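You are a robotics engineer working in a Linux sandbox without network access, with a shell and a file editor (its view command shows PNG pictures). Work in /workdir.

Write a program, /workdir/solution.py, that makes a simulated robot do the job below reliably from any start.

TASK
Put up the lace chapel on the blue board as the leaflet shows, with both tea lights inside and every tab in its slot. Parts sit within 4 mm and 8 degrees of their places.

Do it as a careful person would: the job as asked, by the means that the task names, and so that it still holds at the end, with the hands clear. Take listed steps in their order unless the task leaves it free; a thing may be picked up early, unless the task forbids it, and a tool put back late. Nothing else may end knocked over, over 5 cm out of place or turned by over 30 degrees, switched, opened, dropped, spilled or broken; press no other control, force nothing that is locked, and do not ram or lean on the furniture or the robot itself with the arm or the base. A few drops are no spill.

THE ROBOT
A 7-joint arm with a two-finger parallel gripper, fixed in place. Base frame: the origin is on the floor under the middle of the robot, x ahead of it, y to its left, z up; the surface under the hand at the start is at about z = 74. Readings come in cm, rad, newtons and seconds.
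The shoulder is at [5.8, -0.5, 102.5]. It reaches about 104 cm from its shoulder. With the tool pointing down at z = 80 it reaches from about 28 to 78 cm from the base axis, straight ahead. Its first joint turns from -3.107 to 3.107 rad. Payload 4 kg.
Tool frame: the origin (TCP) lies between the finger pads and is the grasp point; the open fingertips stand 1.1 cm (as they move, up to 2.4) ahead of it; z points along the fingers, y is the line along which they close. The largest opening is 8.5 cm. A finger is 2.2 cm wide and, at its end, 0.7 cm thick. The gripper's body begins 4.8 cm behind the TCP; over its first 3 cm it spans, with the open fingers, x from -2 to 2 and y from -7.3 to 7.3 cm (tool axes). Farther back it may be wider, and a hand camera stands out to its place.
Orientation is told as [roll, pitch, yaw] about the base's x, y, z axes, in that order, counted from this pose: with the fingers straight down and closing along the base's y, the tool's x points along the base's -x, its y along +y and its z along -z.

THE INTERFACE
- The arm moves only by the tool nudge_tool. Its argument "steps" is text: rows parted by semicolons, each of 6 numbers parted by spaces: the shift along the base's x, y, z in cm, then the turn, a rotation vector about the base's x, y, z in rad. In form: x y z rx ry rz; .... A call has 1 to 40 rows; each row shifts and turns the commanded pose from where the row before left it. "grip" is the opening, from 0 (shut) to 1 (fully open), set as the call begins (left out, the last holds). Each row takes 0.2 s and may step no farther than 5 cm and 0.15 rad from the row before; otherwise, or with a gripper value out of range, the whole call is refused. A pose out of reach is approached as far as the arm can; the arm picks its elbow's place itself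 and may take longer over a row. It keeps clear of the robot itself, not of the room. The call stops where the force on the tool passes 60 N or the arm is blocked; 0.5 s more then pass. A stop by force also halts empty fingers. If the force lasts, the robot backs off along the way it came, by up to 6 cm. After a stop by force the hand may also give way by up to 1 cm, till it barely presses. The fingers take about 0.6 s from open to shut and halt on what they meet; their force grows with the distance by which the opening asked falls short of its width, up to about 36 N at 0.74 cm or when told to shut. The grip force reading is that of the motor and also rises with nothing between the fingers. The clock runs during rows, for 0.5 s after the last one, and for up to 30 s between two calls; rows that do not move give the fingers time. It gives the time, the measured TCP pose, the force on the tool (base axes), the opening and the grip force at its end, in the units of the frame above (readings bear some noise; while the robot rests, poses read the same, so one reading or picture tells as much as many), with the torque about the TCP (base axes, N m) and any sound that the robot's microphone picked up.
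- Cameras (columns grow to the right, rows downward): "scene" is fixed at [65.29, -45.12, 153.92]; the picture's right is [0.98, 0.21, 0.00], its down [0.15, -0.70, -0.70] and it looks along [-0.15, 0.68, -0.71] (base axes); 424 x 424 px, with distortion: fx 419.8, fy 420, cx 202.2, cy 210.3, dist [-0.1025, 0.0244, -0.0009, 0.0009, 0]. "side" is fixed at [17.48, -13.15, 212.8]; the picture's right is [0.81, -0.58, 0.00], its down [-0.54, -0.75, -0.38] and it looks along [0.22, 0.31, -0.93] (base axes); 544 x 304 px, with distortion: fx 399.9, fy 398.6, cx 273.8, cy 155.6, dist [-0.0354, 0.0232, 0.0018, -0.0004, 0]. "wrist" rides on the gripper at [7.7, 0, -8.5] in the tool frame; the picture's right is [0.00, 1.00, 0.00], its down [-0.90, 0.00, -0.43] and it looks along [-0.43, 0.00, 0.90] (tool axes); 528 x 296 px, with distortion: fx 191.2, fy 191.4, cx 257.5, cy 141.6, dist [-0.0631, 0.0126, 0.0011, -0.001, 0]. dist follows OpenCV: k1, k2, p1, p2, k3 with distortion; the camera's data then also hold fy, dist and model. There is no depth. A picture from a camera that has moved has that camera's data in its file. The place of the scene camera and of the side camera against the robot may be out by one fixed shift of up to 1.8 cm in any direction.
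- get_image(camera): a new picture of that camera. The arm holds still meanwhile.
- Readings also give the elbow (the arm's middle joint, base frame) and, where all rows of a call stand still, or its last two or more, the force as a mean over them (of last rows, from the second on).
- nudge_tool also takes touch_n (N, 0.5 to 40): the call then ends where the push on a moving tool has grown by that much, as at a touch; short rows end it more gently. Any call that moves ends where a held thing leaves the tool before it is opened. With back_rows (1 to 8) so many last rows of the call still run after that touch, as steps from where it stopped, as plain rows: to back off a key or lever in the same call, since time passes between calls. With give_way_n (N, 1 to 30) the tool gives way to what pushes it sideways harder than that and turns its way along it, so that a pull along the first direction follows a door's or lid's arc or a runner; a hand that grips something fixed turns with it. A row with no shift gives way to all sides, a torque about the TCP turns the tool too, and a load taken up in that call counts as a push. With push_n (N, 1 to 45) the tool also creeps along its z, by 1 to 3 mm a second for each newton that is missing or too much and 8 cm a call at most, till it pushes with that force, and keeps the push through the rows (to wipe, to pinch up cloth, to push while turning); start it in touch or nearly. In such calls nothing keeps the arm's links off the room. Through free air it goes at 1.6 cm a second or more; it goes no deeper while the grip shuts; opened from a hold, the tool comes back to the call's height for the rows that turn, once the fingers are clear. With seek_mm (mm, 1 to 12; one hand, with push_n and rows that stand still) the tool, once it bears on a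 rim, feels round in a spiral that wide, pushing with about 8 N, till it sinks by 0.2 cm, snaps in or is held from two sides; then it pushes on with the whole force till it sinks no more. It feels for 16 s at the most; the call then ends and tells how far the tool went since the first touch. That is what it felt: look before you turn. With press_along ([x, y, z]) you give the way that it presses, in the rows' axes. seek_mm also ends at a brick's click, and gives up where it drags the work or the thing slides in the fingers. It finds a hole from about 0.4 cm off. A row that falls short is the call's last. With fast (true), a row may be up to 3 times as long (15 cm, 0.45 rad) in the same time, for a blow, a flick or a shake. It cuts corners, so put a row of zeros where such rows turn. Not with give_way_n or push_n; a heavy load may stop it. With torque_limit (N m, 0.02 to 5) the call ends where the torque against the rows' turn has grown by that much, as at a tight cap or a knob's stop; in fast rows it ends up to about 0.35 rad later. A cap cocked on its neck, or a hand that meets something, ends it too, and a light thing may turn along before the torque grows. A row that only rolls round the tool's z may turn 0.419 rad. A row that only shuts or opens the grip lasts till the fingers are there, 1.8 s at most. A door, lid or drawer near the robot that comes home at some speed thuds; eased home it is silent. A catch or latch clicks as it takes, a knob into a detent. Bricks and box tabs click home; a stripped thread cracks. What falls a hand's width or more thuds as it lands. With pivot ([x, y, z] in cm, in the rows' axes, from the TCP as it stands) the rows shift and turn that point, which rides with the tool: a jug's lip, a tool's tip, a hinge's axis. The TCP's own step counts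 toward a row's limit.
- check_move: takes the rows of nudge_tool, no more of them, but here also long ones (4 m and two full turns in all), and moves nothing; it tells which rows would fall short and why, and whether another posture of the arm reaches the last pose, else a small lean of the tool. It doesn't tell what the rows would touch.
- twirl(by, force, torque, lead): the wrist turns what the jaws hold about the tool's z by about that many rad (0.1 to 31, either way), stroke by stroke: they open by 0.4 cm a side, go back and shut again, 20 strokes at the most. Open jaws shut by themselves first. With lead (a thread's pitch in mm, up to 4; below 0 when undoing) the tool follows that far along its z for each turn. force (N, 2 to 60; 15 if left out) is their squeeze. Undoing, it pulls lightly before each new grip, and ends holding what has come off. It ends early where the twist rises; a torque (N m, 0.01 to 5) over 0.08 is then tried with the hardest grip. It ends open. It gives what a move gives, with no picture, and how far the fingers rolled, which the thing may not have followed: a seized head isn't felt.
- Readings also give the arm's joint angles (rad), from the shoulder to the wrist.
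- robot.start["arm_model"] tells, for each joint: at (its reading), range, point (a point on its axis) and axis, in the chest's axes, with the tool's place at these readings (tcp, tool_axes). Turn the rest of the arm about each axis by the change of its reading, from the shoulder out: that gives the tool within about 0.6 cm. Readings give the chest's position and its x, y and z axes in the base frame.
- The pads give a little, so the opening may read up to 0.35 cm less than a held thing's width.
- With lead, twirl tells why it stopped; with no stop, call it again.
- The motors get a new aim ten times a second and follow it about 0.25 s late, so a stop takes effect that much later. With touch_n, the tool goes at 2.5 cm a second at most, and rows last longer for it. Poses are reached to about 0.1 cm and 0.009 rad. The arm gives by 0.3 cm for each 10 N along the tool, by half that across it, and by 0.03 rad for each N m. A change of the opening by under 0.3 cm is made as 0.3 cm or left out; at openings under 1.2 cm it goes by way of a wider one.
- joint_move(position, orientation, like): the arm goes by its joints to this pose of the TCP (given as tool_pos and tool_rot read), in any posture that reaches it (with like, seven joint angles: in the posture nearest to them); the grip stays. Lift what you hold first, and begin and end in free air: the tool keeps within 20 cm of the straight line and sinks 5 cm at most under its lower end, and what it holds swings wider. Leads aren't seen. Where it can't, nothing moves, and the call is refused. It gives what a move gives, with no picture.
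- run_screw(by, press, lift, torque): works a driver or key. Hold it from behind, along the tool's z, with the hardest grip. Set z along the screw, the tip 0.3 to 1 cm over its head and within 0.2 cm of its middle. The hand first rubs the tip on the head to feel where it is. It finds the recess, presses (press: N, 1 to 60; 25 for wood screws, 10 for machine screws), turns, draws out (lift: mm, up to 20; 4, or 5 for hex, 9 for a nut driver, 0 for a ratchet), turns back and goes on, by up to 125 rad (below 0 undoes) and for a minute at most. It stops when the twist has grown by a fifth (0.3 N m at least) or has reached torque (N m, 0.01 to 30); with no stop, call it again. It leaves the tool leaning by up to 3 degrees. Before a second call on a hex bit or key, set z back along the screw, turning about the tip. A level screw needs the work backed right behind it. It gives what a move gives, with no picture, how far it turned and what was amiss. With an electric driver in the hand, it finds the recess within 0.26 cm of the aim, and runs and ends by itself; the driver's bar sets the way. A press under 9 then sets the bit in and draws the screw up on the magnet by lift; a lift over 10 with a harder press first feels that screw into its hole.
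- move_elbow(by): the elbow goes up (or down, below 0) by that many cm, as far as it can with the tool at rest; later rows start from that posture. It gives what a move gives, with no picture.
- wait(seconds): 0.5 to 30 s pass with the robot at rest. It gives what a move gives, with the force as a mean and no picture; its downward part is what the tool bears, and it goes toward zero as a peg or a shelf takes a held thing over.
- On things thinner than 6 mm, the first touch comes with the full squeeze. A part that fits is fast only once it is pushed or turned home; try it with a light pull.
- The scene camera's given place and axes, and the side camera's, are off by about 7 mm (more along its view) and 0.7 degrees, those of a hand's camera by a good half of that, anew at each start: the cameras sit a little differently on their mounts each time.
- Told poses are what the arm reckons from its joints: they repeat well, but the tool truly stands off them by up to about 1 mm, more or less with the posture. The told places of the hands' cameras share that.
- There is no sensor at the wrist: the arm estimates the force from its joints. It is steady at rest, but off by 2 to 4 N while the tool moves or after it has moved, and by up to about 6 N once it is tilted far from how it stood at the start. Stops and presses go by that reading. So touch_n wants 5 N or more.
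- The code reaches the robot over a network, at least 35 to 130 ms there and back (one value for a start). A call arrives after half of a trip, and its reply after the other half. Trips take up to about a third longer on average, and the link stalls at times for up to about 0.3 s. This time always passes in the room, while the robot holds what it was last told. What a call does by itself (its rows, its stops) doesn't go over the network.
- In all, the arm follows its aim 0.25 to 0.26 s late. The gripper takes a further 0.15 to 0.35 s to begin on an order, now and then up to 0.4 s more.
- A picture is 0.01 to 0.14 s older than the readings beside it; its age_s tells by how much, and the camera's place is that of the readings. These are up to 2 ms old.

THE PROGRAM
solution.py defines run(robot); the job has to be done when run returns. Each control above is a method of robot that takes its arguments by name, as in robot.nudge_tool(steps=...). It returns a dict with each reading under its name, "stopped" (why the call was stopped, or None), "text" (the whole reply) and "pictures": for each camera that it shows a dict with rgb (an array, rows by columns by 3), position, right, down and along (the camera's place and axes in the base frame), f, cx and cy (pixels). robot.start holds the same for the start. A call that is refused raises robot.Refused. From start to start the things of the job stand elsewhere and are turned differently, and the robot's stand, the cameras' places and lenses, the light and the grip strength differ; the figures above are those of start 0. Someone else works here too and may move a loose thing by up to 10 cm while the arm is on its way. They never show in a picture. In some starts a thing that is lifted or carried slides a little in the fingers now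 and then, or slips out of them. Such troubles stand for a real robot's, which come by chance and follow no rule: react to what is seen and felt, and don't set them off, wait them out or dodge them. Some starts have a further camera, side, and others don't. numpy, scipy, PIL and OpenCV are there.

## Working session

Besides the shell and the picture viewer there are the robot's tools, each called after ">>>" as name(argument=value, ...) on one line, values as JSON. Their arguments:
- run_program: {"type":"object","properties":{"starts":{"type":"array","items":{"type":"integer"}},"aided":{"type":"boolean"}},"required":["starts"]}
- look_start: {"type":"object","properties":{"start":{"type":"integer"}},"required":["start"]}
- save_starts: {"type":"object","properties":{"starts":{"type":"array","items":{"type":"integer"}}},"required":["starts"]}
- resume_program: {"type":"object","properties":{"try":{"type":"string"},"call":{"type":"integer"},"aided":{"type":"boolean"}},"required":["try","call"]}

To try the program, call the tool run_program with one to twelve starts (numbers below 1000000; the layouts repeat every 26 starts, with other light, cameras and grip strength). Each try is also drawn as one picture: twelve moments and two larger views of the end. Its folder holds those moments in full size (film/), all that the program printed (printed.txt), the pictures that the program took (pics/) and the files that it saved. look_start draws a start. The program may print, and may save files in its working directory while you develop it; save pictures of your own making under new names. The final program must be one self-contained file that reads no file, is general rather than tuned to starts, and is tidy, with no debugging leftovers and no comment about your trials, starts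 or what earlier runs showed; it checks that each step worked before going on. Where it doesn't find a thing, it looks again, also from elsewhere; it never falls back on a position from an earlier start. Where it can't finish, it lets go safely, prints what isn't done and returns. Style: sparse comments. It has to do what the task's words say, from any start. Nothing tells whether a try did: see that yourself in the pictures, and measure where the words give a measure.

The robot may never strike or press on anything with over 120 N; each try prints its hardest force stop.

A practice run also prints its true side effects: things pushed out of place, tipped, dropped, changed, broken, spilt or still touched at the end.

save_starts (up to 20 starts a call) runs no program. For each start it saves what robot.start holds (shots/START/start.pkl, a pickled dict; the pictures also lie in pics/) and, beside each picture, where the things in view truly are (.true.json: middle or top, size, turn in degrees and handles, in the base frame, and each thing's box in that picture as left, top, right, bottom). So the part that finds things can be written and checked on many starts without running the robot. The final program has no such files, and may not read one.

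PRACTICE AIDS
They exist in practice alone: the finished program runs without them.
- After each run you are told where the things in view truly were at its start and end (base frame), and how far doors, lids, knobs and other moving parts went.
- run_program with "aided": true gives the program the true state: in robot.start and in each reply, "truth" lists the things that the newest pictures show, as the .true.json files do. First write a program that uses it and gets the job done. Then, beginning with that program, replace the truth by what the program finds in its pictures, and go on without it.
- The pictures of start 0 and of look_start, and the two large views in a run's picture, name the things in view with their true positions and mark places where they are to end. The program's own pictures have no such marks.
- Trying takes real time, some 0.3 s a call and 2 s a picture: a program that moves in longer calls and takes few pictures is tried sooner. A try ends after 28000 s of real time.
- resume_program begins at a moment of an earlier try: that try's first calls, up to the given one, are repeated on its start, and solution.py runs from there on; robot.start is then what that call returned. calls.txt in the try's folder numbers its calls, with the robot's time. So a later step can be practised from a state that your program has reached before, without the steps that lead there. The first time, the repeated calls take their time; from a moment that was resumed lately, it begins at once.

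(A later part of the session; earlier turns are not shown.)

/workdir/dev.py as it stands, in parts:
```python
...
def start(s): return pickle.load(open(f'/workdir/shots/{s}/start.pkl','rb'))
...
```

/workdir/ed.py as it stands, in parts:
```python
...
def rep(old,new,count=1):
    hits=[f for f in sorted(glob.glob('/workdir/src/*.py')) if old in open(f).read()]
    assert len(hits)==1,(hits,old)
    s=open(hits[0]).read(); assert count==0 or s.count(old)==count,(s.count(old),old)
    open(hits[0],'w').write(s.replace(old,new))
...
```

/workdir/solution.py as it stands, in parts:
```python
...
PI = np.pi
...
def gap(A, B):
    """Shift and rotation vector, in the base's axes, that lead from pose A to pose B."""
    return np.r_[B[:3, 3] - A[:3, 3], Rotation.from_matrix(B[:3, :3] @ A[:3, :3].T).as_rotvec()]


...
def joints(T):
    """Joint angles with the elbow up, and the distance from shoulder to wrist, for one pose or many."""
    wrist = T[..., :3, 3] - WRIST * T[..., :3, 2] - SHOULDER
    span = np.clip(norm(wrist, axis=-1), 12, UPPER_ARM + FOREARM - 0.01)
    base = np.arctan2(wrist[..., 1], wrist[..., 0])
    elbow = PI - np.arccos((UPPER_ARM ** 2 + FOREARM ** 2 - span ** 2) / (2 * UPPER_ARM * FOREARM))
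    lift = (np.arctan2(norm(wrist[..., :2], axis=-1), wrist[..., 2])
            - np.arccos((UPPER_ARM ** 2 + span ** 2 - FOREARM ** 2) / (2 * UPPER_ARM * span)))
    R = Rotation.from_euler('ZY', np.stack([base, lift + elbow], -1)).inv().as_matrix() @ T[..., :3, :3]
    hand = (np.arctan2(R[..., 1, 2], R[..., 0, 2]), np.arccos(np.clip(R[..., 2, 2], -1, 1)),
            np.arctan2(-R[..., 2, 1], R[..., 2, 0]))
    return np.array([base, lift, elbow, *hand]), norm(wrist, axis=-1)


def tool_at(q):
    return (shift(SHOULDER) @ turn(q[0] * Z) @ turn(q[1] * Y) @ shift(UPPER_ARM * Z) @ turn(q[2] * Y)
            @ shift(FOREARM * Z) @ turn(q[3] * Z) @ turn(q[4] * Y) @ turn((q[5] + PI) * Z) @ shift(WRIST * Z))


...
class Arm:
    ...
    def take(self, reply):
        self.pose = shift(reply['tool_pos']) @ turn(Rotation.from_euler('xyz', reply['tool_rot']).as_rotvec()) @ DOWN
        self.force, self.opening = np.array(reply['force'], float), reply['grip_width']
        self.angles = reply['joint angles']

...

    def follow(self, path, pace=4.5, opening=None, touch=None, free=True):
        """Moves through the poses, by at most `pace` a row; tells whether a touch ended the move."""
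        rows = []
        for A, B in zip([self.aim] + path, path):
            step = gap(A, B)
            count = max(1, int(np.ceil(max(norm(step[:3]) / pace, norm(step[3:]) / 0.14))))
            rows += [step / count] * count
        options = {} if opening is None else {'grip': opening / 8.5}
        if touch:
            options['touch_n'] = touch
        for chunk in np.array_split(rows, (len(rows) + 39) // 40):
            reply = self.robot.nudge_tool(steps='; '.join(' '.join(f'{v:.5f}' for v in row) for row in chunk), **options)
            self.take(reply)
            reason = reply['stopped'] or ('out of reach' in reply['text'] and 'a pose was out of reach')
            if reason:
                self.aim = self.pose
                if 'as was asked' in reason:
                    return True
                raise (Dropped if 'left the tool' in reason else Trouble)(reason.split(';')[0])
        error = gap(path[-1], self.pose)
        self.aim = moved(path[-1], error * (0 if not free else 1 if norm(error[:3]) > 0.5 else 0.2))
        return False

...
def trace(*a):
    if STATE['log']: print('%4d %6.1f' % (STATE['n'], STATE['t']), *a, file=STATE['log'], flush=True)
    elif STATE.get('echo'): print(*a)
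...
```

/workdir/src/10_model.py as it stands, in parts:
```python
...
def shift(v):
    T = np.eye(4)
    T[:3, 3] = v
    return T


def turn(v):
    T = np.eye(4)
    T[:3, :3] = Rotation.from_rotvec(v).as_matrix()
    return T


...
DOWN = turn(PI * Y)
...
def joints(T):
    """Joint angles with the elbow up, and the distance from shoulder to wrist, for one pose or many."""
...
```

```bash
cd /workdir && cat src/40_job.py src/85_debug.py src/90_wrap.py ed.py lib.py
```

```text
# ---------------------------------------------------------------- choosing grasps

def jaw(kind):
    """A part's width between the pads, and the opening that goes round it."""
    return {'tea light': (3.55, 5.2), 'spire': (1.45, 3.2)}.get(kind, (THICK, 1.3))


def symmetries(kind):
    count = {'tea light': 16, 'spire': 4}.get(kind, 2)
    return np.array([turn(2 * PI * i / count * Z) for i in range(count)])


@lru_cache(None)
def grasps(kind):
    """Tool poses in a part's frame, and a cost for each."""
    poses, costs = [], []
    for lean in np.radians(np.arange(-45, 46, 7.5)):
        dip = 1.1 * abs(np.sin(lean))
        if kind == 'tea light':
            tips = [(-np.sin(lean), 0.55 + dip, 0, 0)]
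        elif kind == 'spire':
            tips = [(-1.4 * np.sin(lean), 7.7 - 1.4 * np.cos(lean), yaw, 0) for yaw in np.arange(4) * PI / 8]
        elif kind == 'roof':
            tips = [(-np.sin(lean), 5.05 + dip, 0, 0)]
        else:
            offsets = {'long wall': (0, 1.5, 3), 'fence': (0, 0.8, 1.6), 'fir': (0,)}.get(kind, (0, 1))
            tips = [(x - 1.3 * np.sin(lean), max(HEIGHT[kind] - depth, TAB + 0.45 + dip), 0,
                     0.4 * abs(x) + 0.8 * (3.9 - depth))
                    for x in {sign * x for x in offsets for sign in (1, -1)} for depth in (3.9, 3.2, 2.5, 1.8)]
        for x, z, yaw, cost in tips:
            G = turn(yaw * Z) @ shift([x, 0, z]) @ turn(lean * Y) @ DOWN @ shift(-tip_length(jaw(kind)[0]) * Z)
            inside = carry(inv(G), cloud(kind))
            if (inside[:, 2] > -3.5 - np.clip(abs(inside[:, 0]) - 2.5, 0, 4)).all():
                poses.append(G)
                costs.append(cost + 2 * abs(lean) + 2 * lean ** 2)
    return np.array(poses), np.array(costs)


class Access:
    """What it costs to have the hand at one place in each grasp, depending on which neighbours stand there."""

    def __init__(self, spot, fixed, changing):
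        self.poses = spot.pose @ symmetries(spot.kind)[:, None] @ grasps(spot.kind)[0]
        self.shape, poses = self.poses.shape[:2], self.poses.reshape(-1, 4, 4)
        corners = np.array([(10.2, 0, -9, 1), (8.5, 0, -14.4, 1), (-5.6, 0, -8.7, 1)])
        self.base = (20 * np.maximum(0, np.maximum(strain(poses), strain(raised(poses, 5))))
                     + 0.3 * np.maximum(0, strain(raised(poses, 15))) + 0.15 * joints(poses)[0][5] ** 2
                     + 10 * np.maximum(0, TABLE + DECK + 1.5 - (poses[:, 2] @ corners.T).min(1)))
        usable = self.base < self.base.min() + 40

        def room(thing):
            points = carry(thing.pose, cloud(thing.kind))
            points = points[norm((points - spot.pose[:3, 3])[:, :2], axis=1) < 25]
            if thing.kind == 'spire':
                points = np.concatenate([points - d * Z for d in range(0, 9)])
            distances = np.zeros(len(poses))
            distances[usable] = clearance(poses[usable], jaw(spot.kind)[1], points)
            return distances - (thing.kind == 'leaflet')

        self.room = np.min([room(thing) for thing in fixed if thing is not spot.root], 0)
        self.rooms = {thing: room(thing) for thing in changing if thing is not spot}
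        self.costs = lru_cache(None)(self.costs)

    def costs(self, present):
        room = np.min([self.room] + [self.rooms[thing] for thing in present if thing in self.rooms], 0)
        return (self.base + 2 * np.maximum(0, 1.4 - room) ** 2 + 60 * np.maximum(0, 0.4 - room)).reshape(self.shape)


def plan(parts, seats, fixed):
    """The next transfer in the easiest order for a step: the part, its seat, the grasp and the part's turn there."""
    picks = {part: Access(part, fixed, parts) for part in parts}
    puts = {seat: Access(seat, fixed + parts, seats) for seat in seats}

    @lru_cache(None)
    def best(left, filled):
        options = []
        for part, seat in product(parts, seats):
            if part in left and seat not in filled and part.kind == seat.kind:
                pick, put = picks[part].costs(left), puts[seat].costs(filled)
                total = pick.min(0) + put.min(0) + grasps(part.kind)[1]
                g = total.argmin()
                first, second = symmetries(part.kind)[[pick[:, g].argmin(), put[:, g].argmin()]]
                options.append((total[g] + best(left - {part}, filled | {seat})[0],
                                part, seat, first @ grasps(part.kind)[0][g], second @ first.T))
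        return min(options, key=lambda option: option[0], default=(0,))

    trace('plan cost %.1f' % best(frozenset(parts), frozenset())[0])
    return best(frozenset(parts), frozenset())[1:]


# ---------------------------------------------------------------- the job

WANTED = [('board', 1, 0.7), ('narrow rack', 1, 0.6), ('wide rack', 1, 0.6), ('roof', 1, 0.55), ('spire', 1, 0.62),
          ('tea light', 2, 0.72)]


def overview(azimuth, tilt, radius=42):
    return (shift(SHOULDER) @ turn(np.radians(azimuth) * Z) @ shift([radius, 0, 26]) @ turn(-np.radians(tilt) * Y)
            @ turn(PI * Z) @ DOWN @ shift(-CAMERA))


class Job:
    def __init__(self, robot):
        self.arm = Arm(robot)
        self.things = []
        self.board = self.held = self.hold = None

    def occupant(self, seat):
        return next((thing for thing in self.things if thing.base is seat), None)

    def empty_slots(self, plate):
        return [seat for seat in plate.seats if seat.kind in PANELS and not self.occupant(seat)]

    def obstacles(self):
        return np.concatenate([np.zeros((0, 3))] + [carry(thing.pose, cloud(thing.kind)) for thing in self.things])

    def room_along(self, path, points):
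        room = clearance(path, 5.2, points).min()
        if self.held:
            body = cloud(self.held.kind)
            low, high = body.min(0) - 2.5 * Z, body.max(0)
            for T in path:
                local = carry(inv(T @ self.hold), points)
                room = min(room, norm(local - np.clip(local, low, high), axis=1).min())
        return room

    def go_over(self, goal, above=0, opening=None):
        """Rises, and crosses to a pose over the goal; gives the way down from there."""
        points, start, routes = self.obstacles(), self.arm.aim, []
        for top in np.arange(max(goal[2, 3] + above, TABLE + 18), max(goal[2, 3] + above + 1, TABLE + 50), 2):
            up, down = column(start, top), column(goal, top)[::-1]
            across = [up[-1]] + swing(up[-1], down[0], self.arm.angles[6]) + [down[0]]
            routes.append((self.room_along(across, points), up[1:-1] + across, down))
            if routes[-1][0] > 2.5:
                break
        room, path, down = max(routes, key=lambda route: route[0])
        trace('go over z %.1f room %.1f strain %.1f' % (down[0][2, 3], room, strain(np.array(path + down)).max()))
        self.arm.follow(path)
        if opening is not None and abs(opening - self.arm.opening) > 0.2:
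            self.arm.grip(opening)
        return down

    def descend(self, down, height):
        """Follows a way down to a height over its end."""
        end = column(down[-1], down[-1][2, 3] + height)[-1]
        self.arm.follow([T for T in down if end[2, 3] + 0.5 < T[2, 3] < self.arm.aim[2, 3]] + [end])

    def survey(self):
        arm, views = self.arm, []
        arm.follow(column(arm.aim, TABLE + 38), opening=0)
        arm.unwind(overview(np.degrees(joints(arm.aim)[0][0]), 25))
        rounds = [[(70, 28), (60, 50), (25, 28), (10, 50), (-20, 28), (-40, 45)],
                  [(-60, 25), (-10, 40, 55), (0, 12), (45, 40, 55), (50, 12), (95, 25)]]
        for stations in rounds:
            for station in stations:
                arm.follow(swing(arm.aim, overview(*station), arm.angles[6]) + [overview(*station)])
                views.append(arm.look())
            missing = self.identify(views)
            if not missing:
                self.calibrate()
                for view in views:
                    view.pose = view.told @ arm.mount
                for thing in self.things:
                    if not thing.base and thing.kind not in ('board', 'leaflet'):
                        thing.local = refine(views, thing.kind, thing.local)[0]
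                return
        raise Trouble('not found: ' + ', '.join(missing))

    def identify(self, views):
        """Finds everything in the views; gives the kinds that are missing."""
        self.things = [Thing('leaflet', T) for score, T in detect(views, 'leaflet', (45, 0), 90, 4)
                       if score > 0.38 and unit(T[:2, 3]) @ T[:2, 1] > 0.4]
        missing = []
        for kind, count, least in WANTED:
            found = detect(views, kind, (40, 0), 85, count + 4)
            trace(kind, [(round(score, 2), xyt(T).tolist()) for score, T in found if self.vacant(T[:3, 3])][:count + 1])
            found = [T for score, T in found if score > least and self.vacant(T[:3, 3]) and norm(T[:2, 3]) < 105]
            missing += [kind] * (len(found) < count)
            self.things += [Thing(kind, refine(views, kind, T)[0]) for T in found[:count]]
        for plate in [thing for thing in self.things if thing.seats]:
            if plate.kind == 'board':
                self.board, slots = plate, self.empty_slots(plate)
                plate.local = max(plate.local @ symmetries('board'),
                                  key=lambda T: sum(len(slot_marks(view, T, slots, 0.7).points) for view in views))
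            else:
                self.things += [Thing(seat.kind, np.eye(4), seat) for seat in plate.seats]
        trace([(t.kind, xyt(t.pose).tolist()) for t in self.things if not t.base])
        return missing

    def vacant(self, point, but=None):
        for thing in self.things:
            if thing is not but and not thing.base:
                local, body = carry(inv(thing.pose), point)[:2], cloud(thing.kind)[:, :2]
                if (local > body.min(0) - 1).all() and (local < body.max(0) + 1).all():
                    return False
        return True

    def calibrate(self):
        views, board, points = [], self.board, self.obstacles()
        stations = [(0, 24, 0), (0, 11, -2.1), (0, 11, -1), (-7, 16, -0.5), (0, 11, 0), (7, 16, 0.5), (0, 11, 1),
                    (0, 11, 2.1)]
        for x, height, spin in stations:
            spot = carry(board.pose, [x, 0, height])
            T = shift(spot) @ turn((np.arctan2(spot[1], spot[0] - SHOULDER[0]) + PI + spin) * Z) @ DOWN
            T = next((U for U in column(T, TABLE + 36) if clearance(U, 1.3, points)[0] > 2.5), None)
            if T is not None:
                path = swing(self.arm.aim, T, self.arm.angles[6]) + [T]
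                self.arm.follow(path if clearance(path, 1.3, points).min() > 2.5 else self.go_over(T))
                before = board.pose
                view = self.locate(board)
                views = [view] + (views if norm(gap(before, board.pose)[:3]) < 1.5 else [])
        self.arm.mount, board.local, error = calibrate(views, board.pose, self.empty_slots(board))
        trace('mount', gap(np.eye(4), self.arm.mount).round(4), xyt(board.pose), 'error %.3f' % error, len(views))

    def sight(self, thing, view, focus=None):
        """Updates a thing's pose from a view, also if it has been moved; tells whether it was seen."""
        kind, slots, old = thing.kind, self.empty_slots(thing), thing.pose
        found = [(score, T) for score, T in detect([view], kind, old[:2, 3], 12, 3)
                 if kind in PLATES or self.vacant(T[:3, 3], thing)]
        score, other = found[0] if found else (0, old)
        T, support = refine([view], kind, old, slots, focus)
        kept = search([view], template(kind), T[:2, 3], 0, 0.25, [np.arctan2(T[1, 0], T[0, 0])])[0].item()
        trace('sight', kind, 'best %.2f kept %.2f support %.0f' % (score, kept, support), xyt(T), 'moved', xyt(inv(old) @ T))
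        if kept < score - 0.12 or support < 3:
            other = min(other @ symmetries(kind), key=lambda U: norm(gap(old, U)[3:]))
            (T, support), kept = refine([view], kind, other, slots, focus), score
            trace('   other', xyt(T), support)
        if support < 3 or kept < (0.3 if kind in PLATES else 0.5):
            return False
        thing.local = T
        return True

    def locate(self, thing):
        """Finds a thing from where the hand is, or else from elsewhere; gives the view that showed it."""
        offset = thing.pose[:3, 3] - SHOULDER
        azimuth = np.degrees(np.arctan2(offset[1], offset[0]))
        for station in (None, (azimuth, 25, min(norm(offset[:2]), 55)), (azimuth + 20, 35), (azimuth - 20, 35)):
            if station:
                self.go_over(overview(*station))
            view = self.arm.look()
            if self.sight(thing, view):
                return view
        raise Trouble(f'the {thing.kind} is not to be seen')

    def reach(self, plate, local, above, opening=None):
        """Brings the hand over a pose that rides on a thing, which may be moved meanwhile; gives the way down."""
        for _ in range(4):
            goal = plate.pose @ local
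            down = self.go_over(goal, above, opening)
            self.locate(plate)
            if norm(gap(goal, plate.pose @ local)[:3]) < 1.5 and norm(gap(down[0], self.arm.aim)[:3]) < 1:
                return column(plate.pose @ local, down[0][2, 3])[::-1]
            if not self.held:
                return None
        raise Trouble(f'the {plate.kind} does not show from above')

    def pick(self, part, G):
        arm, root, (width, opening) = self.arm, part.root, jaw(part.kind)
        down = self.reach(root, inv(root.pose) @ part.pose @ G, 9, opening)
        if not down:
            return False
        hover = HEIGHT[part.kind] - G[2, 3] + 3.8
        self.descend(down, hover)
        self.sight(root, arm.look(), (inv(root.pose) @ part.pose)[:3, 3])
        goal = part.pose @ G
        if norm(gap(goal, down[-1])[:3]) > 1:
            return False
        way = column(goal, goal[2, 3] + hover)[::-1]
        arm.follow(way[:1])
        if arm.follow(way[1:], touch=8) and arm.pose[2, 3] > goal[2, 3] + 0.3:
            raise Trouble(f'the hand met something on its way to the {part.kind}')
        before = arm.pose
        arm.grip(0)
        trace('gripped', arm.opening, gap(goal, arm.pose).round(3), arm.force, 'q', arm.angles)
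        if abs(arm.opening - width) > 0.12 + 0.08 * width:
            arm.grip(opening)
            raise Trouble(f'the fingers did not get the {part.kind}')
        self.held, self.hold = part, inv(before) @ part.pose
        self.hold[:3, :3], self.hold[1, 3] = inv(G)[:3, :3], 0
        self.hold[:3, :3] = (turn(-(gap(goal, before)[3:] @ goal[:3, 1]) * Y) @ self.hold)[:3, :3]
        self.things.remove(part)
        snap(arm, 'held')
        arm.follow([raised(arm.aim, 2.5)], pace=0.6, free=False)
        snap(arm, 'lifted')
        return True

    def check_hold(self):
        if self.arm.opening < 0.4 * jaw(self.held.kind)[0]:
            raise Dropped('the fingers are empty')

    def feel_height(self, goal):
        """Lowers the held part to just over where it would bear at `goal`; corrects the hold if it bears sooner."""
        arm = self.arm
        if arm.follow([raised(goal, 0.45)], pace=0.3, touch=5):
            arm.follow([raised(arm.aim, 0.4)])
            early = arm.press(goal, self.hold[:3, 3])
            trace('SLID %.2f' % early)
            self.hold = self.hold @ shift(-early * Z)
            arm.follow([raised(goal, early + 0.45)], free=False)

    def insert(self, seat, twist):
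        arm, plate = self.arm, seat.base

        def tool(along=0.0, across=0.0, height=0.0):
            return seat.pose @ shift([along, across, height]) @ twist @ inv(self.hold)

        self.descend(self.reach(plate, inv(plate.pose) @ tool(0, 0.8, TAB), 5), 4.5)
        self.check_hold()
        self.feel_height(tool(0, 0.8, TAB))
        for along in (0, 0, 0.3, -0.3, 0.6, -0.6):
            arm.follow([tool(0, 0.8, TAB + 0.45)])
            self.sight(plate, arm.look(), seat.local[:3, 3])
            for across in (0, 0.07, -0.07, 0.14, -0.14):
                arm.follow([tool(along, across, TAB + 0.45)], free=False)
                self.check_hold()
                left = arm.press(tool(along, across), self.hold[:3, 3])
                trace('TRY', seat.kind, along, across, 'toolside %.0f' % (tool()[:3, 1] @ seat.pose[:3, 1]), 'left %.2f' % left)
                if left < 0.25:
                    return
                arm.follow([tool(along, across, TAB + 0.3)], pace=0.5, free=False)
        raise Trouble(f'the {seat.kind} does not go into its slot')

    def set_down(self, seat, twist):
        arm, plate = self.arm, seat.base
        self.descend(self.reach(plate, seat.local @ twist @ inv(self.hold), 6), 3)
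        self.sight(plate, arm.look(), seat.local[:3, 3])
        self.check_hold()
        goal = seat.pose @ twist @ inv(self.hold)
        arm.follow([raised(goal, 3)])
        if arm.follow([raised(goal, 0.7)], pace=0.3, touch=5):
            arm.follow([raised(arm.aim, 0.4)])
        left = arm.press(goal, self.hold[:3, 3], 0.8)
        trace('SET', seat.kind, 'left %.2f' % left)

    def release(self, seat, twist):
        arm, part = self.arm, self.held
        arm.follow([raised(arm.aim, max(0, arm.pose[2, 3] - arm.aim[2, 3]))], free=False)
        arm.grip(jaw(part.kind)[1])
        part.base, part.local, self.held = seat, twist, None
        self.things.append(part)
        arm.follow(column(arm.aim, arm.aim[2, 3] + 6), pace=1.5)
        snap(arm, 'released')

    def build(self):
        for kinds in STEPS:
            failures = {}
            while True:
                parts = [t for t in self.things if t.kind in kinds and t.root is not self.board and failures.get(t, 0) < 3]
                seats = [seat for seat in self.board.seats if seat.kind in kinds and not self.occupant(seat)]
                if not parts:
                    break
                part, seat, G, twist = plan(parts, seats, [t for t in self.things if t not in parts])
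                trace('==', part.kind, xyt(part.pose), 'to', xyt(seat.local), 'grasp', G[:3, 3].round(1), 'lean %.0f' % np.degrees(np.arccos(-G[2, 2])))
                try:
                    if self.pick(part, G):
                        (self.insert if part.kind in PANELS else self.set_down)(seat, twist)
                        self.release(seat, twist)
                    else:
                        failures[part] = failures.get(part, 0) + 0.5
                except Trouble as trouble:
                    trace('TROUBLE', trouble, xyt(self.arm.pose), self.arm.pose[2, 3])
                    failures[part] = failures.get(part, 0) + 1.5
                    snap(self.arm, 'trouble')
                    self.arm.grip(jaw(part.kind)[1])
                    if self.held:
                        self.things.append(part)
                        self.held = None

    def finish(self):
        self.arm.follow(column(self.arm.aim, TABLE + 34))
        snap(self.arm, 'end')


def run(robot):
    job = Job(robot)
    try:
        job.survey()
        job.build()
    except Trouble as trouble:
        print('Stopped:', trouble)
    job.finish()


def xyt(T): return np.r_[T[:2, 3], np.degrees(np.arctan2(T[1, 0], T[0, 0]))].round(2)
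STATE = dict(n=0, t=0, log=None)
np.set_printoptions(suppress=True, linewidth=200)
def trace(*a):
    if STATE['log']: print('%4d %6.1f' % (STATE['n'], STATE['t']), *a, file=STATE['log'], flush=True)
    elif STATE.get('echo'): print(*a)
def snap(arm, tag):
    arm.robot.get_image(camera='wrist'); trace('snap', tag)
class Spy:
    def __init__(s, r): s.r = r; s.start = r.start; s.Refused = r.Refused; s.calls = []
    def __getattr__(s, name):
        def f(**k):
            out = getattr(s.r, name)(**k); STATE['n'] += 1; STATE['t'] = out.get('time_s', STATE['t'])
            s.calls.append((STATE['n'], name, k, {a: b for a, b in out.items() if a != 'pictures'}))
            odd = {a: b for a, b in out.items() if 'sound' in a or 'reach' in a or (a == 'stopped' and b)}
            if odd: trace('!!', odd)
            return out
        return f
_run = run
def run(robot):
    import pickle
    STATE['log'] = open('log.txt', 'w'); spy = Spy(robot)
    try: _run(spy)
    finally: pickle.dump(spy.calls, open('calls.pkl', 'wb'))
import glob
def rep(old,new,count=1):
    hits=[f for f in sorted(glob.glob('/workdir/src/*.py')) if old in open(f).read()]
    assert len(hits)==1,(hits,old)
    s=open(hits[0]).read(); assert count==0 or s.count(old)==count,(s.count(old),old)
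    open(hits[0],'w').write(s.replace(old,new))
def between(a,b,new):
    hits=[f for f in sorted(glob.glob('/workdir/src/*.py')) if a in open(f).read()]
    assert len(hits)==1,(hits,a)
    s=open(hits[0]).read(); i=s.index(a); j=s.index(b,i+1) if b else len(s)
    open(hits[0],'w').write(s[:i]+new+s[j:])
import glob,time,pickle,json,sys
exec(compile(''.join(open(f).read() for f in sorted(glob.glob('/workdir/src/[0-8]*.py'))),'solution_src','exec'))
from dev import sheet,truth,start,loadpic
np.set_printoptions(precision=3,suppress=True,linewidth=200)
def xyt(T): return np.r_[T[:2,3],np.degrees(np.arctan2(T[1,0],T[0,0]))].round(2)
def overlay(view,items,k=2):
    im=cv2.resize(np.ascontiguousarray(view.lens['rgb']),None,fx=k,fy=k,interpolation=cv2.INTER_CUBIC)
    for kind,T in items:
        L=[rectangle(*PLATES[kind],DECK),np.array([[0,0,DECK],[5,0,DECK]])] if kind in PLATES else [on_leaflet(rectangle(20.5,14.85,0)),rectangle(20.5,12.5,0)+11.1*Y] if kind=='leaflet' else [circle(1.8,1.8)] if kind=='tea light' else [outline(kind)] if kind in PANELS else pieces(kind)
        for l in L:
            uv=(view.project(carry(T,dotted(l,1)[0]))+.5)*k-.5
            cv2.polylines(im,[np.rint(uv*8).astype(np.int32)],True,(0,255,0),1,cv2.LINE_AA,3)
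    c=cv2.findContours(cv2.resize(view.hidden.astype(np.uint8),None,fx=k,fy=k),cv2.RETR_LIST,cv2.CHAIN_APPROX_NONE)[0]; cv2.drawContours(im,c,-1,(255,0,255),1)
    return im
```

```bash
cd /workdir && cat dev.py; for s in 2 4 7; do echo == $s; cut -c1-420 runs/012_start$s/log.txt; done; ls runs/012_start2 runs/012_start2/pics | head -40; cat runs/012_start2/calls.txt | cut -c1-200
```

```text
import pickle,json,cv2,numpy as np,glob,os
def start(s): return pickle.load(open(f'/workdir/shots/{s}/start.pkl','rb'))
def truth(s):
    seen={}
    for c in ['scene','wrist','side']:
        try: d=json.load(open(f'/workdir/shots/{s}/pics/000_{c}.true.json'))
        except Exception: continue
        for t in d['things']: seen[(t['name'],tuple(t['centre']))]=t
    return list(seen.values())
def K(p): return np.array([[p['f'],0,p['cx']],[0,p.get('fy',p['f']),p['cy']],[0,0,1.]])
def Rc(p): return np.array([p['right'],p['down'],p['along']],float).T
def ray(p,uv):
    n=cv2.undistortPoints(np.array(uv,float).reshape(-1,1,2),K(p),np.array(p['dist'],float)).reshape(-1,2)
    d=np.c_[n,np.ones(len(n))]@Rc(p).T
    return d/np.linalg.norm(d,axis=1)[:,None]
def onz(p,uv,z):
    d=ray(p,uv); o=np.array(p['position'],float); return o+d*((z-o[2])/d[:,2])[:,None]
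def tri(obs):
    A=np.zeros((3,3));b=np.zeros(3)
    for p,uv in obs:
        d=ray(p,uv)[0];M=np.eye(3)-np.outer(d,d);A+=M;b+=M@np.array(p['position'],float)
    return np.linalg.solve(A,b)
def loadpic(path):
    p=json.load(open(path.replace('.png','.json'))); p['rgb']=cv2.imread(path)[:,:,::-1].copy(); return p
def sheet(ims,n,out,k=1,labels=None):
    ims=[cv2.resize(np.ascontiguousarray(i),None,fx=k,fy=k,interpolation=cv2.INTER_CUBIC) for i in ims]
    ims=[np.dstack([i]*3) if i.ndim==2 else i for i in ims]
    h=max(i.shape[0] for i in ims);w=max(i.shape[1] for i in ims)
    S=np.zeros((h*((len(ims)+n-1)//n),w*n,3),np.uint8)
    for j,i in enumerate(ims):
        i=np.clip(i,0,255).astype(np.uint8).copy()
        if labels: cv2.putText(i,str(labels[j]),(4,18),0,0.6,(255,255,0),2)
        S[j//n*h:j//n*h+i.shape[0],j%n*w:j%n*w+i.shape[1]]=i
    cv2.imwrite(out,S[:,:,::-1])
np.set_printoptions(precision=3,suppress=True,linewidth=200)
def proj(p,X):
    X=np.asarray(X,float); c=(X-np.array(p['position']))@Rc(p)
    x=c[...,0]/c[...,2];y=c[...,1]/c[...,2];k1,k2,p1,p2,k3=p['dist'];r=x*x+y*y;g=1+r*(k1+r*(k2+r*k3))
    return np.stack([(x*g+2*p1*x*y+p2*(r+2*x*x))*p['f']+p['cx'],(y*g+p1*(r+2*y*y)+2*p2*x*y)*p['fy']+p['cy']],-1)
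def ortho(p,o,u,v,ur,vr,res):
    a,b=np.meshgrid(np.arange(ur[0],ur[1],1/res),np.arange(vr[1],vr[0],-1/res))
    uv=proj(p,np.array(o)+a[...,None]*np.array(u)+b[...,None]*np.array(v)).astype(np.float32)
    return cv2.remap(p['rgb'],uv[...,0],uv[...,1],cv2.INTER_CUBIC)
def ax(deg): a=np.radians(deg); return np.array([np.cos(a),np.sin(a),0]),np.array([-np.sin(a),np.cos(a),0])
def grid(im,ur,vr,res,step=1):
    im=im.copy()
    for a in np.arange(np.ceil(ur[0]),ur[1],step):
        for b in np.arange(np.ceil(vr[0]),vr[1],step):
            cv2.circle(im,(int(round((a-ur[0])*res)),int(round((vr[1]-b)*res))),2 if (a%5==0 and b%5==0) else 1,(0,255,255) if (a or b) else (255,0,255),-1)
    return im
def og(p,o,u,v,ur,vr,res): return grid(ortho(p,o,u,v,ur,vr,res),ur,vr,res)
== 2
  14   23.3 board [(0.98, [61.33, 11.0, 57.3]), (0.71, [60.33, 9.33, 57.87])]
  14   23.3 narrow rack [(0.85, [40.0, 31.33, 45.26]), (0.62, [42.67, 34.0, 45.26])]
  14   23.3 wide rack [(0.85, [74.33, -8.67, 38.96]), (0.62, [75.67, -8.0, 38.96])]
  14   23.3 roof [(0.69, [41.0, 52.33, 32.66]), (0.53, [42.67, 53.0, 32.09])]
  14   23.3 spire [(0.86, [43.0, 17.0, 37.82])]
  14   23.3 tea light [(0.96, [79.67, -24.67, 3.44]), (0.95, [93.83, -12.5, -3.44]), (0.56, [120.83, -32.0, 1.15])]
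  14   23.3 [('leaflet', [78.0, 25.67, -36.28]), ('leaflet', [16.0, 78.0, -45.45]), ('board', [61.62, 10.91, -122.79]), ('narrow rack', [39.49, 31.42, 44.77]), ('wide rack', [74.45, -8.98, 40.23]), ('roof', [41.02, 52.25, 33.96]), ('spire', [42.73, 17.0, 40.97]), ('tea light', [79.57, -24.78, 3.44]), ('tea light', [93.96, -12.48, -3.44])]
  16   31.3 sight board best 0.83 kept 0.82 support 58 [  61.45   10.86 -122.66] moved [ 0.13 -0.12  0.14]
  18   36.4 sight board best 0.59 kept 0.52 support 15 [  61.56   10.26 -123.29] moved [ 0.44  0.41 -0.63]
  19   41.5 !! {'out of reach, approached as far as the arm can': 'row 17 (row 17: joint 7 at its end (1 is at the shoulder); short by 0.2 cm and 0.07 rad)'}
  20   43.7 !! {'out of reach, approached as far as the arm can': 'row 5 (row 5: joint 6, 7 at its end (1 is at the shoulder); short by 2.0 cm and 0.0 rad)'}
== 4
  14   25.4 board [(0.9, [50.67, -23.0, 175.33]), (0.75, [51.67, -23.0, 175.33])]
  14   25.4 narrow rack [(0.69, [45.67, -4.33, 8.02]), (0.64, [49.33, -4.0, 5.73])]
  14   25.4 wide rack [(0.93, [46.0, -55.33, 22.35]), (0.72, [45.33, -55.67, 20.05])]
  14   25.4 roof [(0.8, [57.0, 15.0, 12.03]), (0.52, [55.33, 14.67, 16.62])]
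  14   25.4 spire [(0.72, [33.83, 20.17, 72.77])]
  14   25.4 tea light [(0.94, [62.67, -41.67, -1.15]), (0.87, [39.17, -70.33, -1.15])]
  14   25.4 [('leaflet', [70.33, -25.33, -83.26]), ('leaflet', [62.0, 49.0, -90.14]), ('board', [50.46, -23.03, 176.72]), ('narrow rack', [46.0, -4.23, 7.26]), ('wide rack', [46.37, -55.82, 19.44]), ('roof', [56.85, 15.16, 11.6]), ('spire', [33.75, 19.86, 72.39]), ('tea light', [62.76, -41.4, -1.15]), ('tea light', [39.33, -70.5, -1.15])]
  16   31.6 sight board best 0.74 kept 0.73 support 13 [ 50.31 -22.79 177.26] moved [ 0.17 -0.23  0.53]
  18   36.4 sight board best 0.62 kept 0.57 support 4 [ 50.47 -23.08 175.87] moved [-0.18  0.29 -1.39]
  19   41.7 !! {'out of reach, approached as far as the arm can': 'row 19 (row 19: joint 6, 7 at its end (1 is at the shoulder); short by 0.1 cm and 0.087 rad)'}
  20   43.5 !! {'out of reach, approached as far as the arm can': 'row 6 (row 6: joint 6, 7 at its end (1 is at the shoulder); short by 2.0 cm and 0.0 rad)'}
== 7
  14   19.8 board [(0.98, [46.0, 26.33, 139.23]), (0.72, [47.67, 25.0, 140.37])]
  14   19.8 narrow rack [(0.9, [28.67, 42.0, 44.12]), (0.64, [23.33, 37.0, 46.41])]
  14   19.8 wide rack [(0.85, [67.0, 9.67, 36.1]), (0.65, [65.33, 8.33, 34.95])]
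  14   19.8 roof [(0.69, [37.0, 66.0, 127.77]), (0.51, [35.67, 67.67, 128.34])]
  14   19.8 spire [(0.82, [9.17, 47.83, 24.06]), (0.43, [10.17, 44.17, 14.32])]
  14   19.8 tea light [(0.93, [71.33, -5.17, 3.44]), (0.91, [79.33, -1.5, -1.15])]
  14   19.8 [('leaflet', [69.0, 30.33, -47.17]), ('leaflet', [6.0, 87.33, -46.02]), ('board', [45.86, 26.36, -39.85]), ('narrow rack', [28.4, 42.42, 45.04]), ('wide rack', [67.25, 9.63, 36.49]), ('roof', [37.23, 66.03, 129.11]), ('spire', [8.88, 48.1, 19.72]), ('tea light', [71.26, -5.24, 3.44]), ('tea light', [79.21, -1.47, -1.15])]
  16   28.3 sight board best 0.98 kept 0.98 support 66 [ 45.86  26.41 -39.93] moved [-0.04  0.03 -0.07]
  18   33.1 sight board best 0.67 kept 0.65 support 22 [ 45.69  26.23 -40.08] moved [-0.01 -0.24 -0.15]
  19   38.2 !! {'out of reach, approached as far as the arm can': 'row 20 (row 20: joint 6, 7 at its end (1 is at the shoulder); short by 0.0 cm and 0.105 rad)'}
  20   40.0 !! {'out of reach, approached as far as the arm can': 'row 6 (row 6: joint 6, 7 at its end (1 is at the shoulder); short by 2.0 cm and 0.0 rad)'}
runs/012_start2:
calls.pkl
calls.txt
film
film.png
log.txt
pics
printed.txt
solution.py

runs/012_start2/pics:
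000_scene.json
000_scene.png
000_side.json
000_side.png
000_wrist.json
000_wrist.png
005_wrist.json
005_wrist.png
007_wrist.json
007_wrist.png
010_wrist.json
010_wrist.png
012_wrist.json
012_wrist.png
014_wrist.json
014_wrist.png
017_wrist.json
017_wrist.png
020_wrist.json
020_wrist.png
023_wrist.json
023_wrist.png
1 2.0 s nudge_tool
2 9.9 s joint_move
3 12.3 s nudge_tool
4 12.5 s get_image
5 14.3 s nudge_tool
6 14.4 s get_image
7 17.1 s nudge_tool
8 17.2 s get_image
9 19.0 s nudge_tool
10 19.2 s get_image
11 21.4 s nudge_tool
12 21.6 s get_image
13 23.3 s nudge_tool
14 23.5 s get_image
15 31.3 s nudge_tool
16 31.5 s get_image
17 36.4 s nudge_tool
18 36.5 s get_image
19 41.5 s nudge_tool
20 43.7 s nudge_tool
```

```bash
cd /workdir && cat > t3.py <<'E'
from lib import *
def P(r): return shift(r['tool_pos']) @ turn(Rotation.from_euler('xyz', r['tool_rot']).as_rotvec()) @ DOWN
for s in (2,7):
  for n,name,k,o in pickle.load(open(f'runs/012_start{s}/calls.pkl','rb')):
    if 'tool_pos' in o and name!='get_image': print(n,name,o['time_s'],np.array(o['tool_pos']),np.array(o['joint angles']),joints(P(o))[0],len(k.get('steps','').split(';')))
E
python3 t3.py
```

```text
1 nudge_tool 2.0 [ 44.66  23.86 111.99] [ 0.305  0.367 -0.389  1.197  0.136  1.602  2.475] [ 0.554  0.338  1.208 -0.001  1.593 -2.588] 4
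2 joint_move 9.9 [ 38.93  20.24 117.63] [ 0.541 -0.138 -0.005  1.662 -0.002  1.183  0.007] [ 0.553 -0.139  1.661 -0.002  1.183  0.001] 1
3 nudge_tool 12.3 [ 19.48  36.74 117.46] [ 0.803 -0.164 -0.323  1.698 -0.103  1.114  0.108] [ 1.217 -0.162  1.707  0.003  1.109 -0.003] 9
5 nudge_tool 14.3 [ 27.89  37.68 117.24] [ 0.768 -0.267 -0.185  2.023 -0.222  0.517  0.223] [ 1.041 -0.265  2.027  0.01   0.505 -0.016] 6
7 nudge_tool 17.1 [ 41.62  16.44 117.42] [ 0.422 -0.161 -0.003  1.707 -0.005  1.107  0.009] [ 0.431 -0.159  1.706  0.002  1.107 -0.004] 9
9 nudge_tool 19.0 [ 48.88   7.49 117.26] [ 0.316 -0.269  0.113  2.026  0.079  0.517 -0.068] [ 0.161 -0.264  2.022  0.033  0.515 -0.037] 6
11 nudge_tool 21.4 [ 42.74 -13.55 117.38] [ 0.075 -0.188  0.339  1.724  0.108  1.103 -0.098] [-0.359 -0.166  1.716  0.008  1.097 -0.014] 8
13 nudge_tool 23.3 [ 38.53 -27.43 117.12] [-0.148 -0.291  0.391  1.965  0.316  0.682 -0.293] [-0.708 -0.251  1.956  0.016  0.653 -0.021] 5
15 nudge_tool 31.3 [61.62 10.93 97.95] [ 0.323  0.668  0.258  1.127 -0.159  1.365  0.106] [ 0.196  0.665  1.12  -0.003  1.356  0.005] 17
17 nudge_tool 36.4 [61.49 10.82 84.99] [ 0.555  0.86   0.709  1.356 -0.579  1.133 -1.682] [0.191 0.782 1.337 0.003 1.021 2.095] 20
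19 nudge_tool 41.5 [61.36 10.74 84.94] [ 0.752  1.524  1.983  1.372 -1.606  1.981 -3.061] [ 0.192  0.78   1.343 -0.002  1.017 -2.407] 24
20 nudge_tool 43.7 [61.15 10.61 90.72] [ 0.731  1.433  2.033  1.309 -1.553  2.051 -3.063] [ 0.19   0.708  1.282  0.     1.149 -2.416] 13
1 nudge_tool 3.0 [ 20.38  41.68 111.99] [ 1.225  0.305 -0.016  1.255  0.005  1.58   1.901] [ 1.238  0.304  1.257  0.001  1.579 -1.903] 8
2 joint_move 9.1 [ 18.67  36.47 117.63] [ 1.232 -0.14  -0.002  1.662  0.002  1.183  0.01 ] [ 1.24  -0.14   1.662 -0.004  1.184 -0.005] 1
3 nudge_tool 9.9 [ 19.53  36.83 117.48] [ 1.218 -0.162  0.012  1.709 -0.012  1.103  0.014] [ 1.211 -0.162  1.709  0.011  1.103 -0.01 ] 1
5 nudge_tool 11.7 [ 27.92  37.66 117.23] [ 1.115 -0.267  0.063  2.028  0.024  0.506 -0.019] [ 1.033 -0.264  2.027  0.03   0.506 -0.028] 6
7 nudge_tool 14.1 [ 41.59  16.47 117.46] [ 0.798 -0.18   0.295  1.716  0.082  1.11  -0.079] [ 0.425 -0.161  1.707  0.012  1.106 -0.012] 9
9 nudge_tool 16.0 [ 48.93   7.54 117.21] [ 0.618 -0.291  0.318  2.03   0.314  0.538 -0.3  ] [ 0.165 -0.262  2.022  0.024  0.514 -0.019] 6
11 nudge_tool 18.2 [ 42.82 -13.51 117.46] [ 0.452 -0.23   0.607  1.723  0.234  1.131 -0.227] [-0.354 -0.16   1.706  0.003  1.107 -0.002] 8
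13 nudge_tool 19.8 [ 38.5  -27.45 117.17] [ 0.178 -0.351  0.585  1.969  0.541  0.747 -0.508] [-0.709 -0.251  1.955  0.018  0.654 -0.019] 5
15 nudge_tool 28.3 [45.83 26.38 97.95] [ 0.874  0.471  0.449  1.501 -0.209  1.218  0.187] [ 0.586  0.455  1.487 -0.002  1.2    0.003] 20
17 nudge_tool 33.1 [45.89 26.38 84.97] [ 1.126  0.759  0.895  1.703 -0.682  1.025 -1.51 ] [0.584 0.618 1.679 0.001 0.847 2.103] 20
19 nudge_tool 38.2 [45.9  26.36 85.01] [ 1.25   1.557  2.042  1.712 -1.487  2.033 -3.06 ] [ 0.585  0.615  1.683 -0.001  0.842 -2.155] 24
20 nudge_tool 40.0 [45.72 26.21 92.66] [ 1.248  1.388  2.073  1.62  -1.342  2.051 -3.06 ] [ 0.583  0.502  1.594  0.001  1.041 -2.166] 13
```

```bash
cd /workdir && python3 - <<'E'
from ed import *
rep("""    hand = (np.arctan2(R[..., 1, 2], R[..., 0, 2]), np.arccos(np.clip(R[..., 2, 2], -1, 1)),
            np.arctan2(-R[..., 2, 1], R[..., 2, 0]))""","""    hand = (np.arctan2(-R[..., 1, 2], R[..., 0, 2]), np.arccos(np.clip(R[..., 2, 2], -1, 1)),
            np.arctan2(R[..., 2, 1], R[..., 2, 0]))""")
rep("turn(q[3] * Z) @ turn(q[4] * Y) @ turn((q[5] + PI) * Z)","turn(-q[3] * Z) @ turn(q[4] * Y) @ turn((PI - q[5]) * Z)")
rep("""    def follow(self, path""","""    def lift_elbow(self):
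        if abs(self.angles[2]) > 0.25:
            self.take(self.robot.move_elbow(by=30))
            trace('elbow', self.angles, gap(self.aim, self.pose).round(3))
            self.aim = self.pose

    def follow(self, path""")
rep("""        self.arm.follow(path)
        if opening""","""        self.arm.follow(path)
        self.arm.lift_elbow()
        if opening""")
rep("""                before = board.pose
""","""                self.arm.lift_elbow()
                before = board.pose
""")
E
cat > t3.py <<'E'
from lib import *
m=start(0)['arm_model']
print({k:(v if k!='joints' else '') for k,v in m.items()}) if isinstance(m,dict) else print(m)
for j in m['joints']: print(j)
T=tool_at([.3,.4,1.2,.5,1.0,.7]); print(joints(T))
E
python3 t3.py; cat src/*.py > solution.py
```

```text
{'at': [-0.37385, 0.4112, -1.08978, 1.51355, 0.3646, 1.4385, 2.41205], 'range': [[-3.05433, 3.05433], [-2.19911, 2.19911], [-3.05433, 3.05433], [0.03491, 2.53073], [-3.05433, 3.05433], [-2.04204, 2.04204], [-3.05433, 3.05433]], 'point': [[6.0, 0.0, -12.84], [5.8, -0.5, 0.0], [13.4, -4.17, 19.28], [20.85, -6.77, 38.79], [35.88, 7.46, 36.26], [43.69, 14.48, 34.86], [43.66, 14.5, 18.12]], 'axis': [[0.0, 0.0, 1.0], [0.3653, 0.9309, 0.0], [-0.3721, 0.146, -0.9166], [-0.5874, 0.7276, 0.3544], [-0.7387, -0.6609, 0.1323], [-0.6666, 0.7454, 0.001], [0.001, -0.0005, 1.0]], 'slides': [False, False, False, False, False, False, False], 'tcp': [43.65, 14.51, 3.91], 'tool_axes': [[-1.0, -0.0002, 0.001], [-0.0002, 1.0, 0.0005], [-0.001, 0.0005, -1.0]]}Traceback (most recent call last):
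  File "/workdir/t3.py", line 4, in <module>
    for j in m['joints']: print(j)
             ~^^^^^^^^^^
KeyError: 'joints'
```

>>> run_program(starts=[2,4])

```text
start 2: the program ran to its end; ended at 1449 s after 1244 calls; force stops 0; side effects: none; picture: runs/013_start2/film.png
truly, at the start (base frame, cm): blue slotted board middle [61.3, 10.5, 75.1], turned -123.0 degrees; lace fence middle [30.3, 21.8, 76.8], turned -45.0 degrees; lace fence middle [33.0, 24.5, 76.8], turned -45.0 degrees; lace fence middle [35.7, 27.2, 76.8], turned -45.0 degrees; lace fence middle [38.4, 29.9, 76.8], turned -45.0 degrees; tall lace wall middle [41.2, 32.7, 81.1], turned -45.0 degrees; tall lace wall middle [43.9, 35.4, 81.1], turned -45.0 degrees; tall lace wall middle [46.5, 38.1, 81.1], turned -45.0 degrees; tall lace wall middle [49.2, 40.7, 81.1], turned -45.0 degrees; lace fir middle [65.6, -16.3, 79.2], turned -50.0 degrees; lace fir middle [68.5, -13.8, 79.2], turned -50.0 degrees; lace fir middle [71.4, -11.4, 79.2], turned -50.0 degrees; long lace wall middle [74.3, -8.9, 77.9], turned -50.0 degrees; long lace wall middle [77.2, -6.5, 77.9], turned -50.0 degrees; lace gable middle [80.1, -4.0, 79.9], turned -50.0 degrees; lace gable middle [83.0, -1.6, 79.9], turned -50.0 degrees
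truly, at the end (base frame, cm): blue slotted board middle [61.1, 10.3, 75.1], turned -123.0 degrees; lace fence middle [50.4, 13.0, 75.2], turned 162.0 degrees; lace fence middle [49.3, 3.6, 76.8], turned 57.0 degrees; lace fence middle [52.8, 9.0, 76.8], turned 57.0 degrees; lace fence middle [58.8, 18.4, 76.8], turned -123.0 degrees; tall lace wall middle [70.4, 23.5, 75.9], turned -43.0 degrees; tall lace wall middle [69.6, 12.9, 81.1], turned 57.0 degrees; tall lace wall middle [67.8, 16.1, 81.4], turned -33.0 degrees; tall lace wall middle [65.4, 12.1, 81.1], turned -33.0 degrees; lace fir middle [58.4, -3.9, 79.2], turned 57.0 degrees; lace fir middle [74.1, 19.7, 80.7], turned 35.0 degrees; lace fir middle [53.4, -0.7, 79.2], turned 57.0 degrees; long lace wall middle [58.3, 7.5, 77.9], turned 57.0 degrees; long lace wall middle [64.3, 3.6, 77.9], turned 57.0 degrees; lace gable middle [58.3, 1.0, 79.9], turned -33.0 degrees; lace gable middle [64.2, 10.2, 79.9], turned -33.0 degrees

start 4: the program ran to its end; ended at 1251 s after 1159 calls; force stops 0; side effects: none; picture: runs/013_start4/film.png
truly, at the start (base frame, cm): blue slotted board middle [49.7, -22.7, 75.1], turned 177.0 degrees; lace fence middle [32.1, -5.9, 76.8], turned -83.0 degrees; lace fence middle [35.9, -5.5, 76.8], turned -83.0 degrees; lace fence middle [39.7, -5.0, 76.8], turned -83.0 degrees; lace fence middle [43.4, -4.5, 76.8], turned -83.0 degrees; tall lace wall middle [47.3, -4.0, 81.1], turned -83.0 degrees; tall lace wall middle [51.1, -3.5, 81.1], turned -83.0 degrees; tall lace wall middle [54.9, -3.1, 81.1], turned -83.0 degrees; tall lace wall middle [58.6, -2.6, 81.1], turned -83.0 degrees; lace fir middle [35.6, -58.9, 79.2], turned -70.0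 degrees; lace fir middle [39.2, -57.6, 79.2], turned -70.0 degrees; lace fir middle [42.7, -56.3, 79.2], turned -70.0 degrees; long lace wall middle [46.3, -55.0, 77.9], turned -70.0 degrees; long lace wall middle [49.9, -53.6, 77.9], turned -70.0 degrees; lace gable middle [53.4, -52.3, 79.9], turned -70.0 degrees; lace gable middle [57.0, -51.0, 79.9], turned -70.0 degrees
truly, at the end (base frame, cm): blue slotted board middle [49.6, -22.7, 75.1], turned 176.0 degrees; lace fence middle [62.0, -17.2, 76.8], turned -4.0 degrees; lace fence middle [62.0, -13.6, 75.2], turned -4.0 degrees; lace fence middle [43.8, -18.7, 75.9], turned -4.0 degrees; lace fence middle [55.6, -16.8, 76.8], turned -4.0 degrees; tall lace wall middle [58.9, -26.0, 81.1], turned -94.0 degrees; tall lace wall middle [56.1, -28.6, 81.1], turned -4.0 degrees; tall lace wall middle [56.4, -23.2, 81.1], turned -4.0 degrees; tall lace wall middle [53.6, -25.7, 81.1], turned -94.0 degrees; lace fir middle [62.8, -28.0, 79.2], turned -4.0 degrees; lace fir middle [35.9, -27.3, 79.2], turned -4.0 degrees; lace fir middle [36.3, -21.3, 79.2], turned -4.0 degrees; long lace wall middle [45.8, -21.6, 77.9], turned -4.0 degrees; long lace wall middle [45.3, -28.8, 77.9], turned -4.0 degrees; lace gable middle [51.1, -25.5, 79.9], turned -94.0 degrees; lace gable middle [40.1, -24.9, 79.9], turned -94.0 degrees
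```

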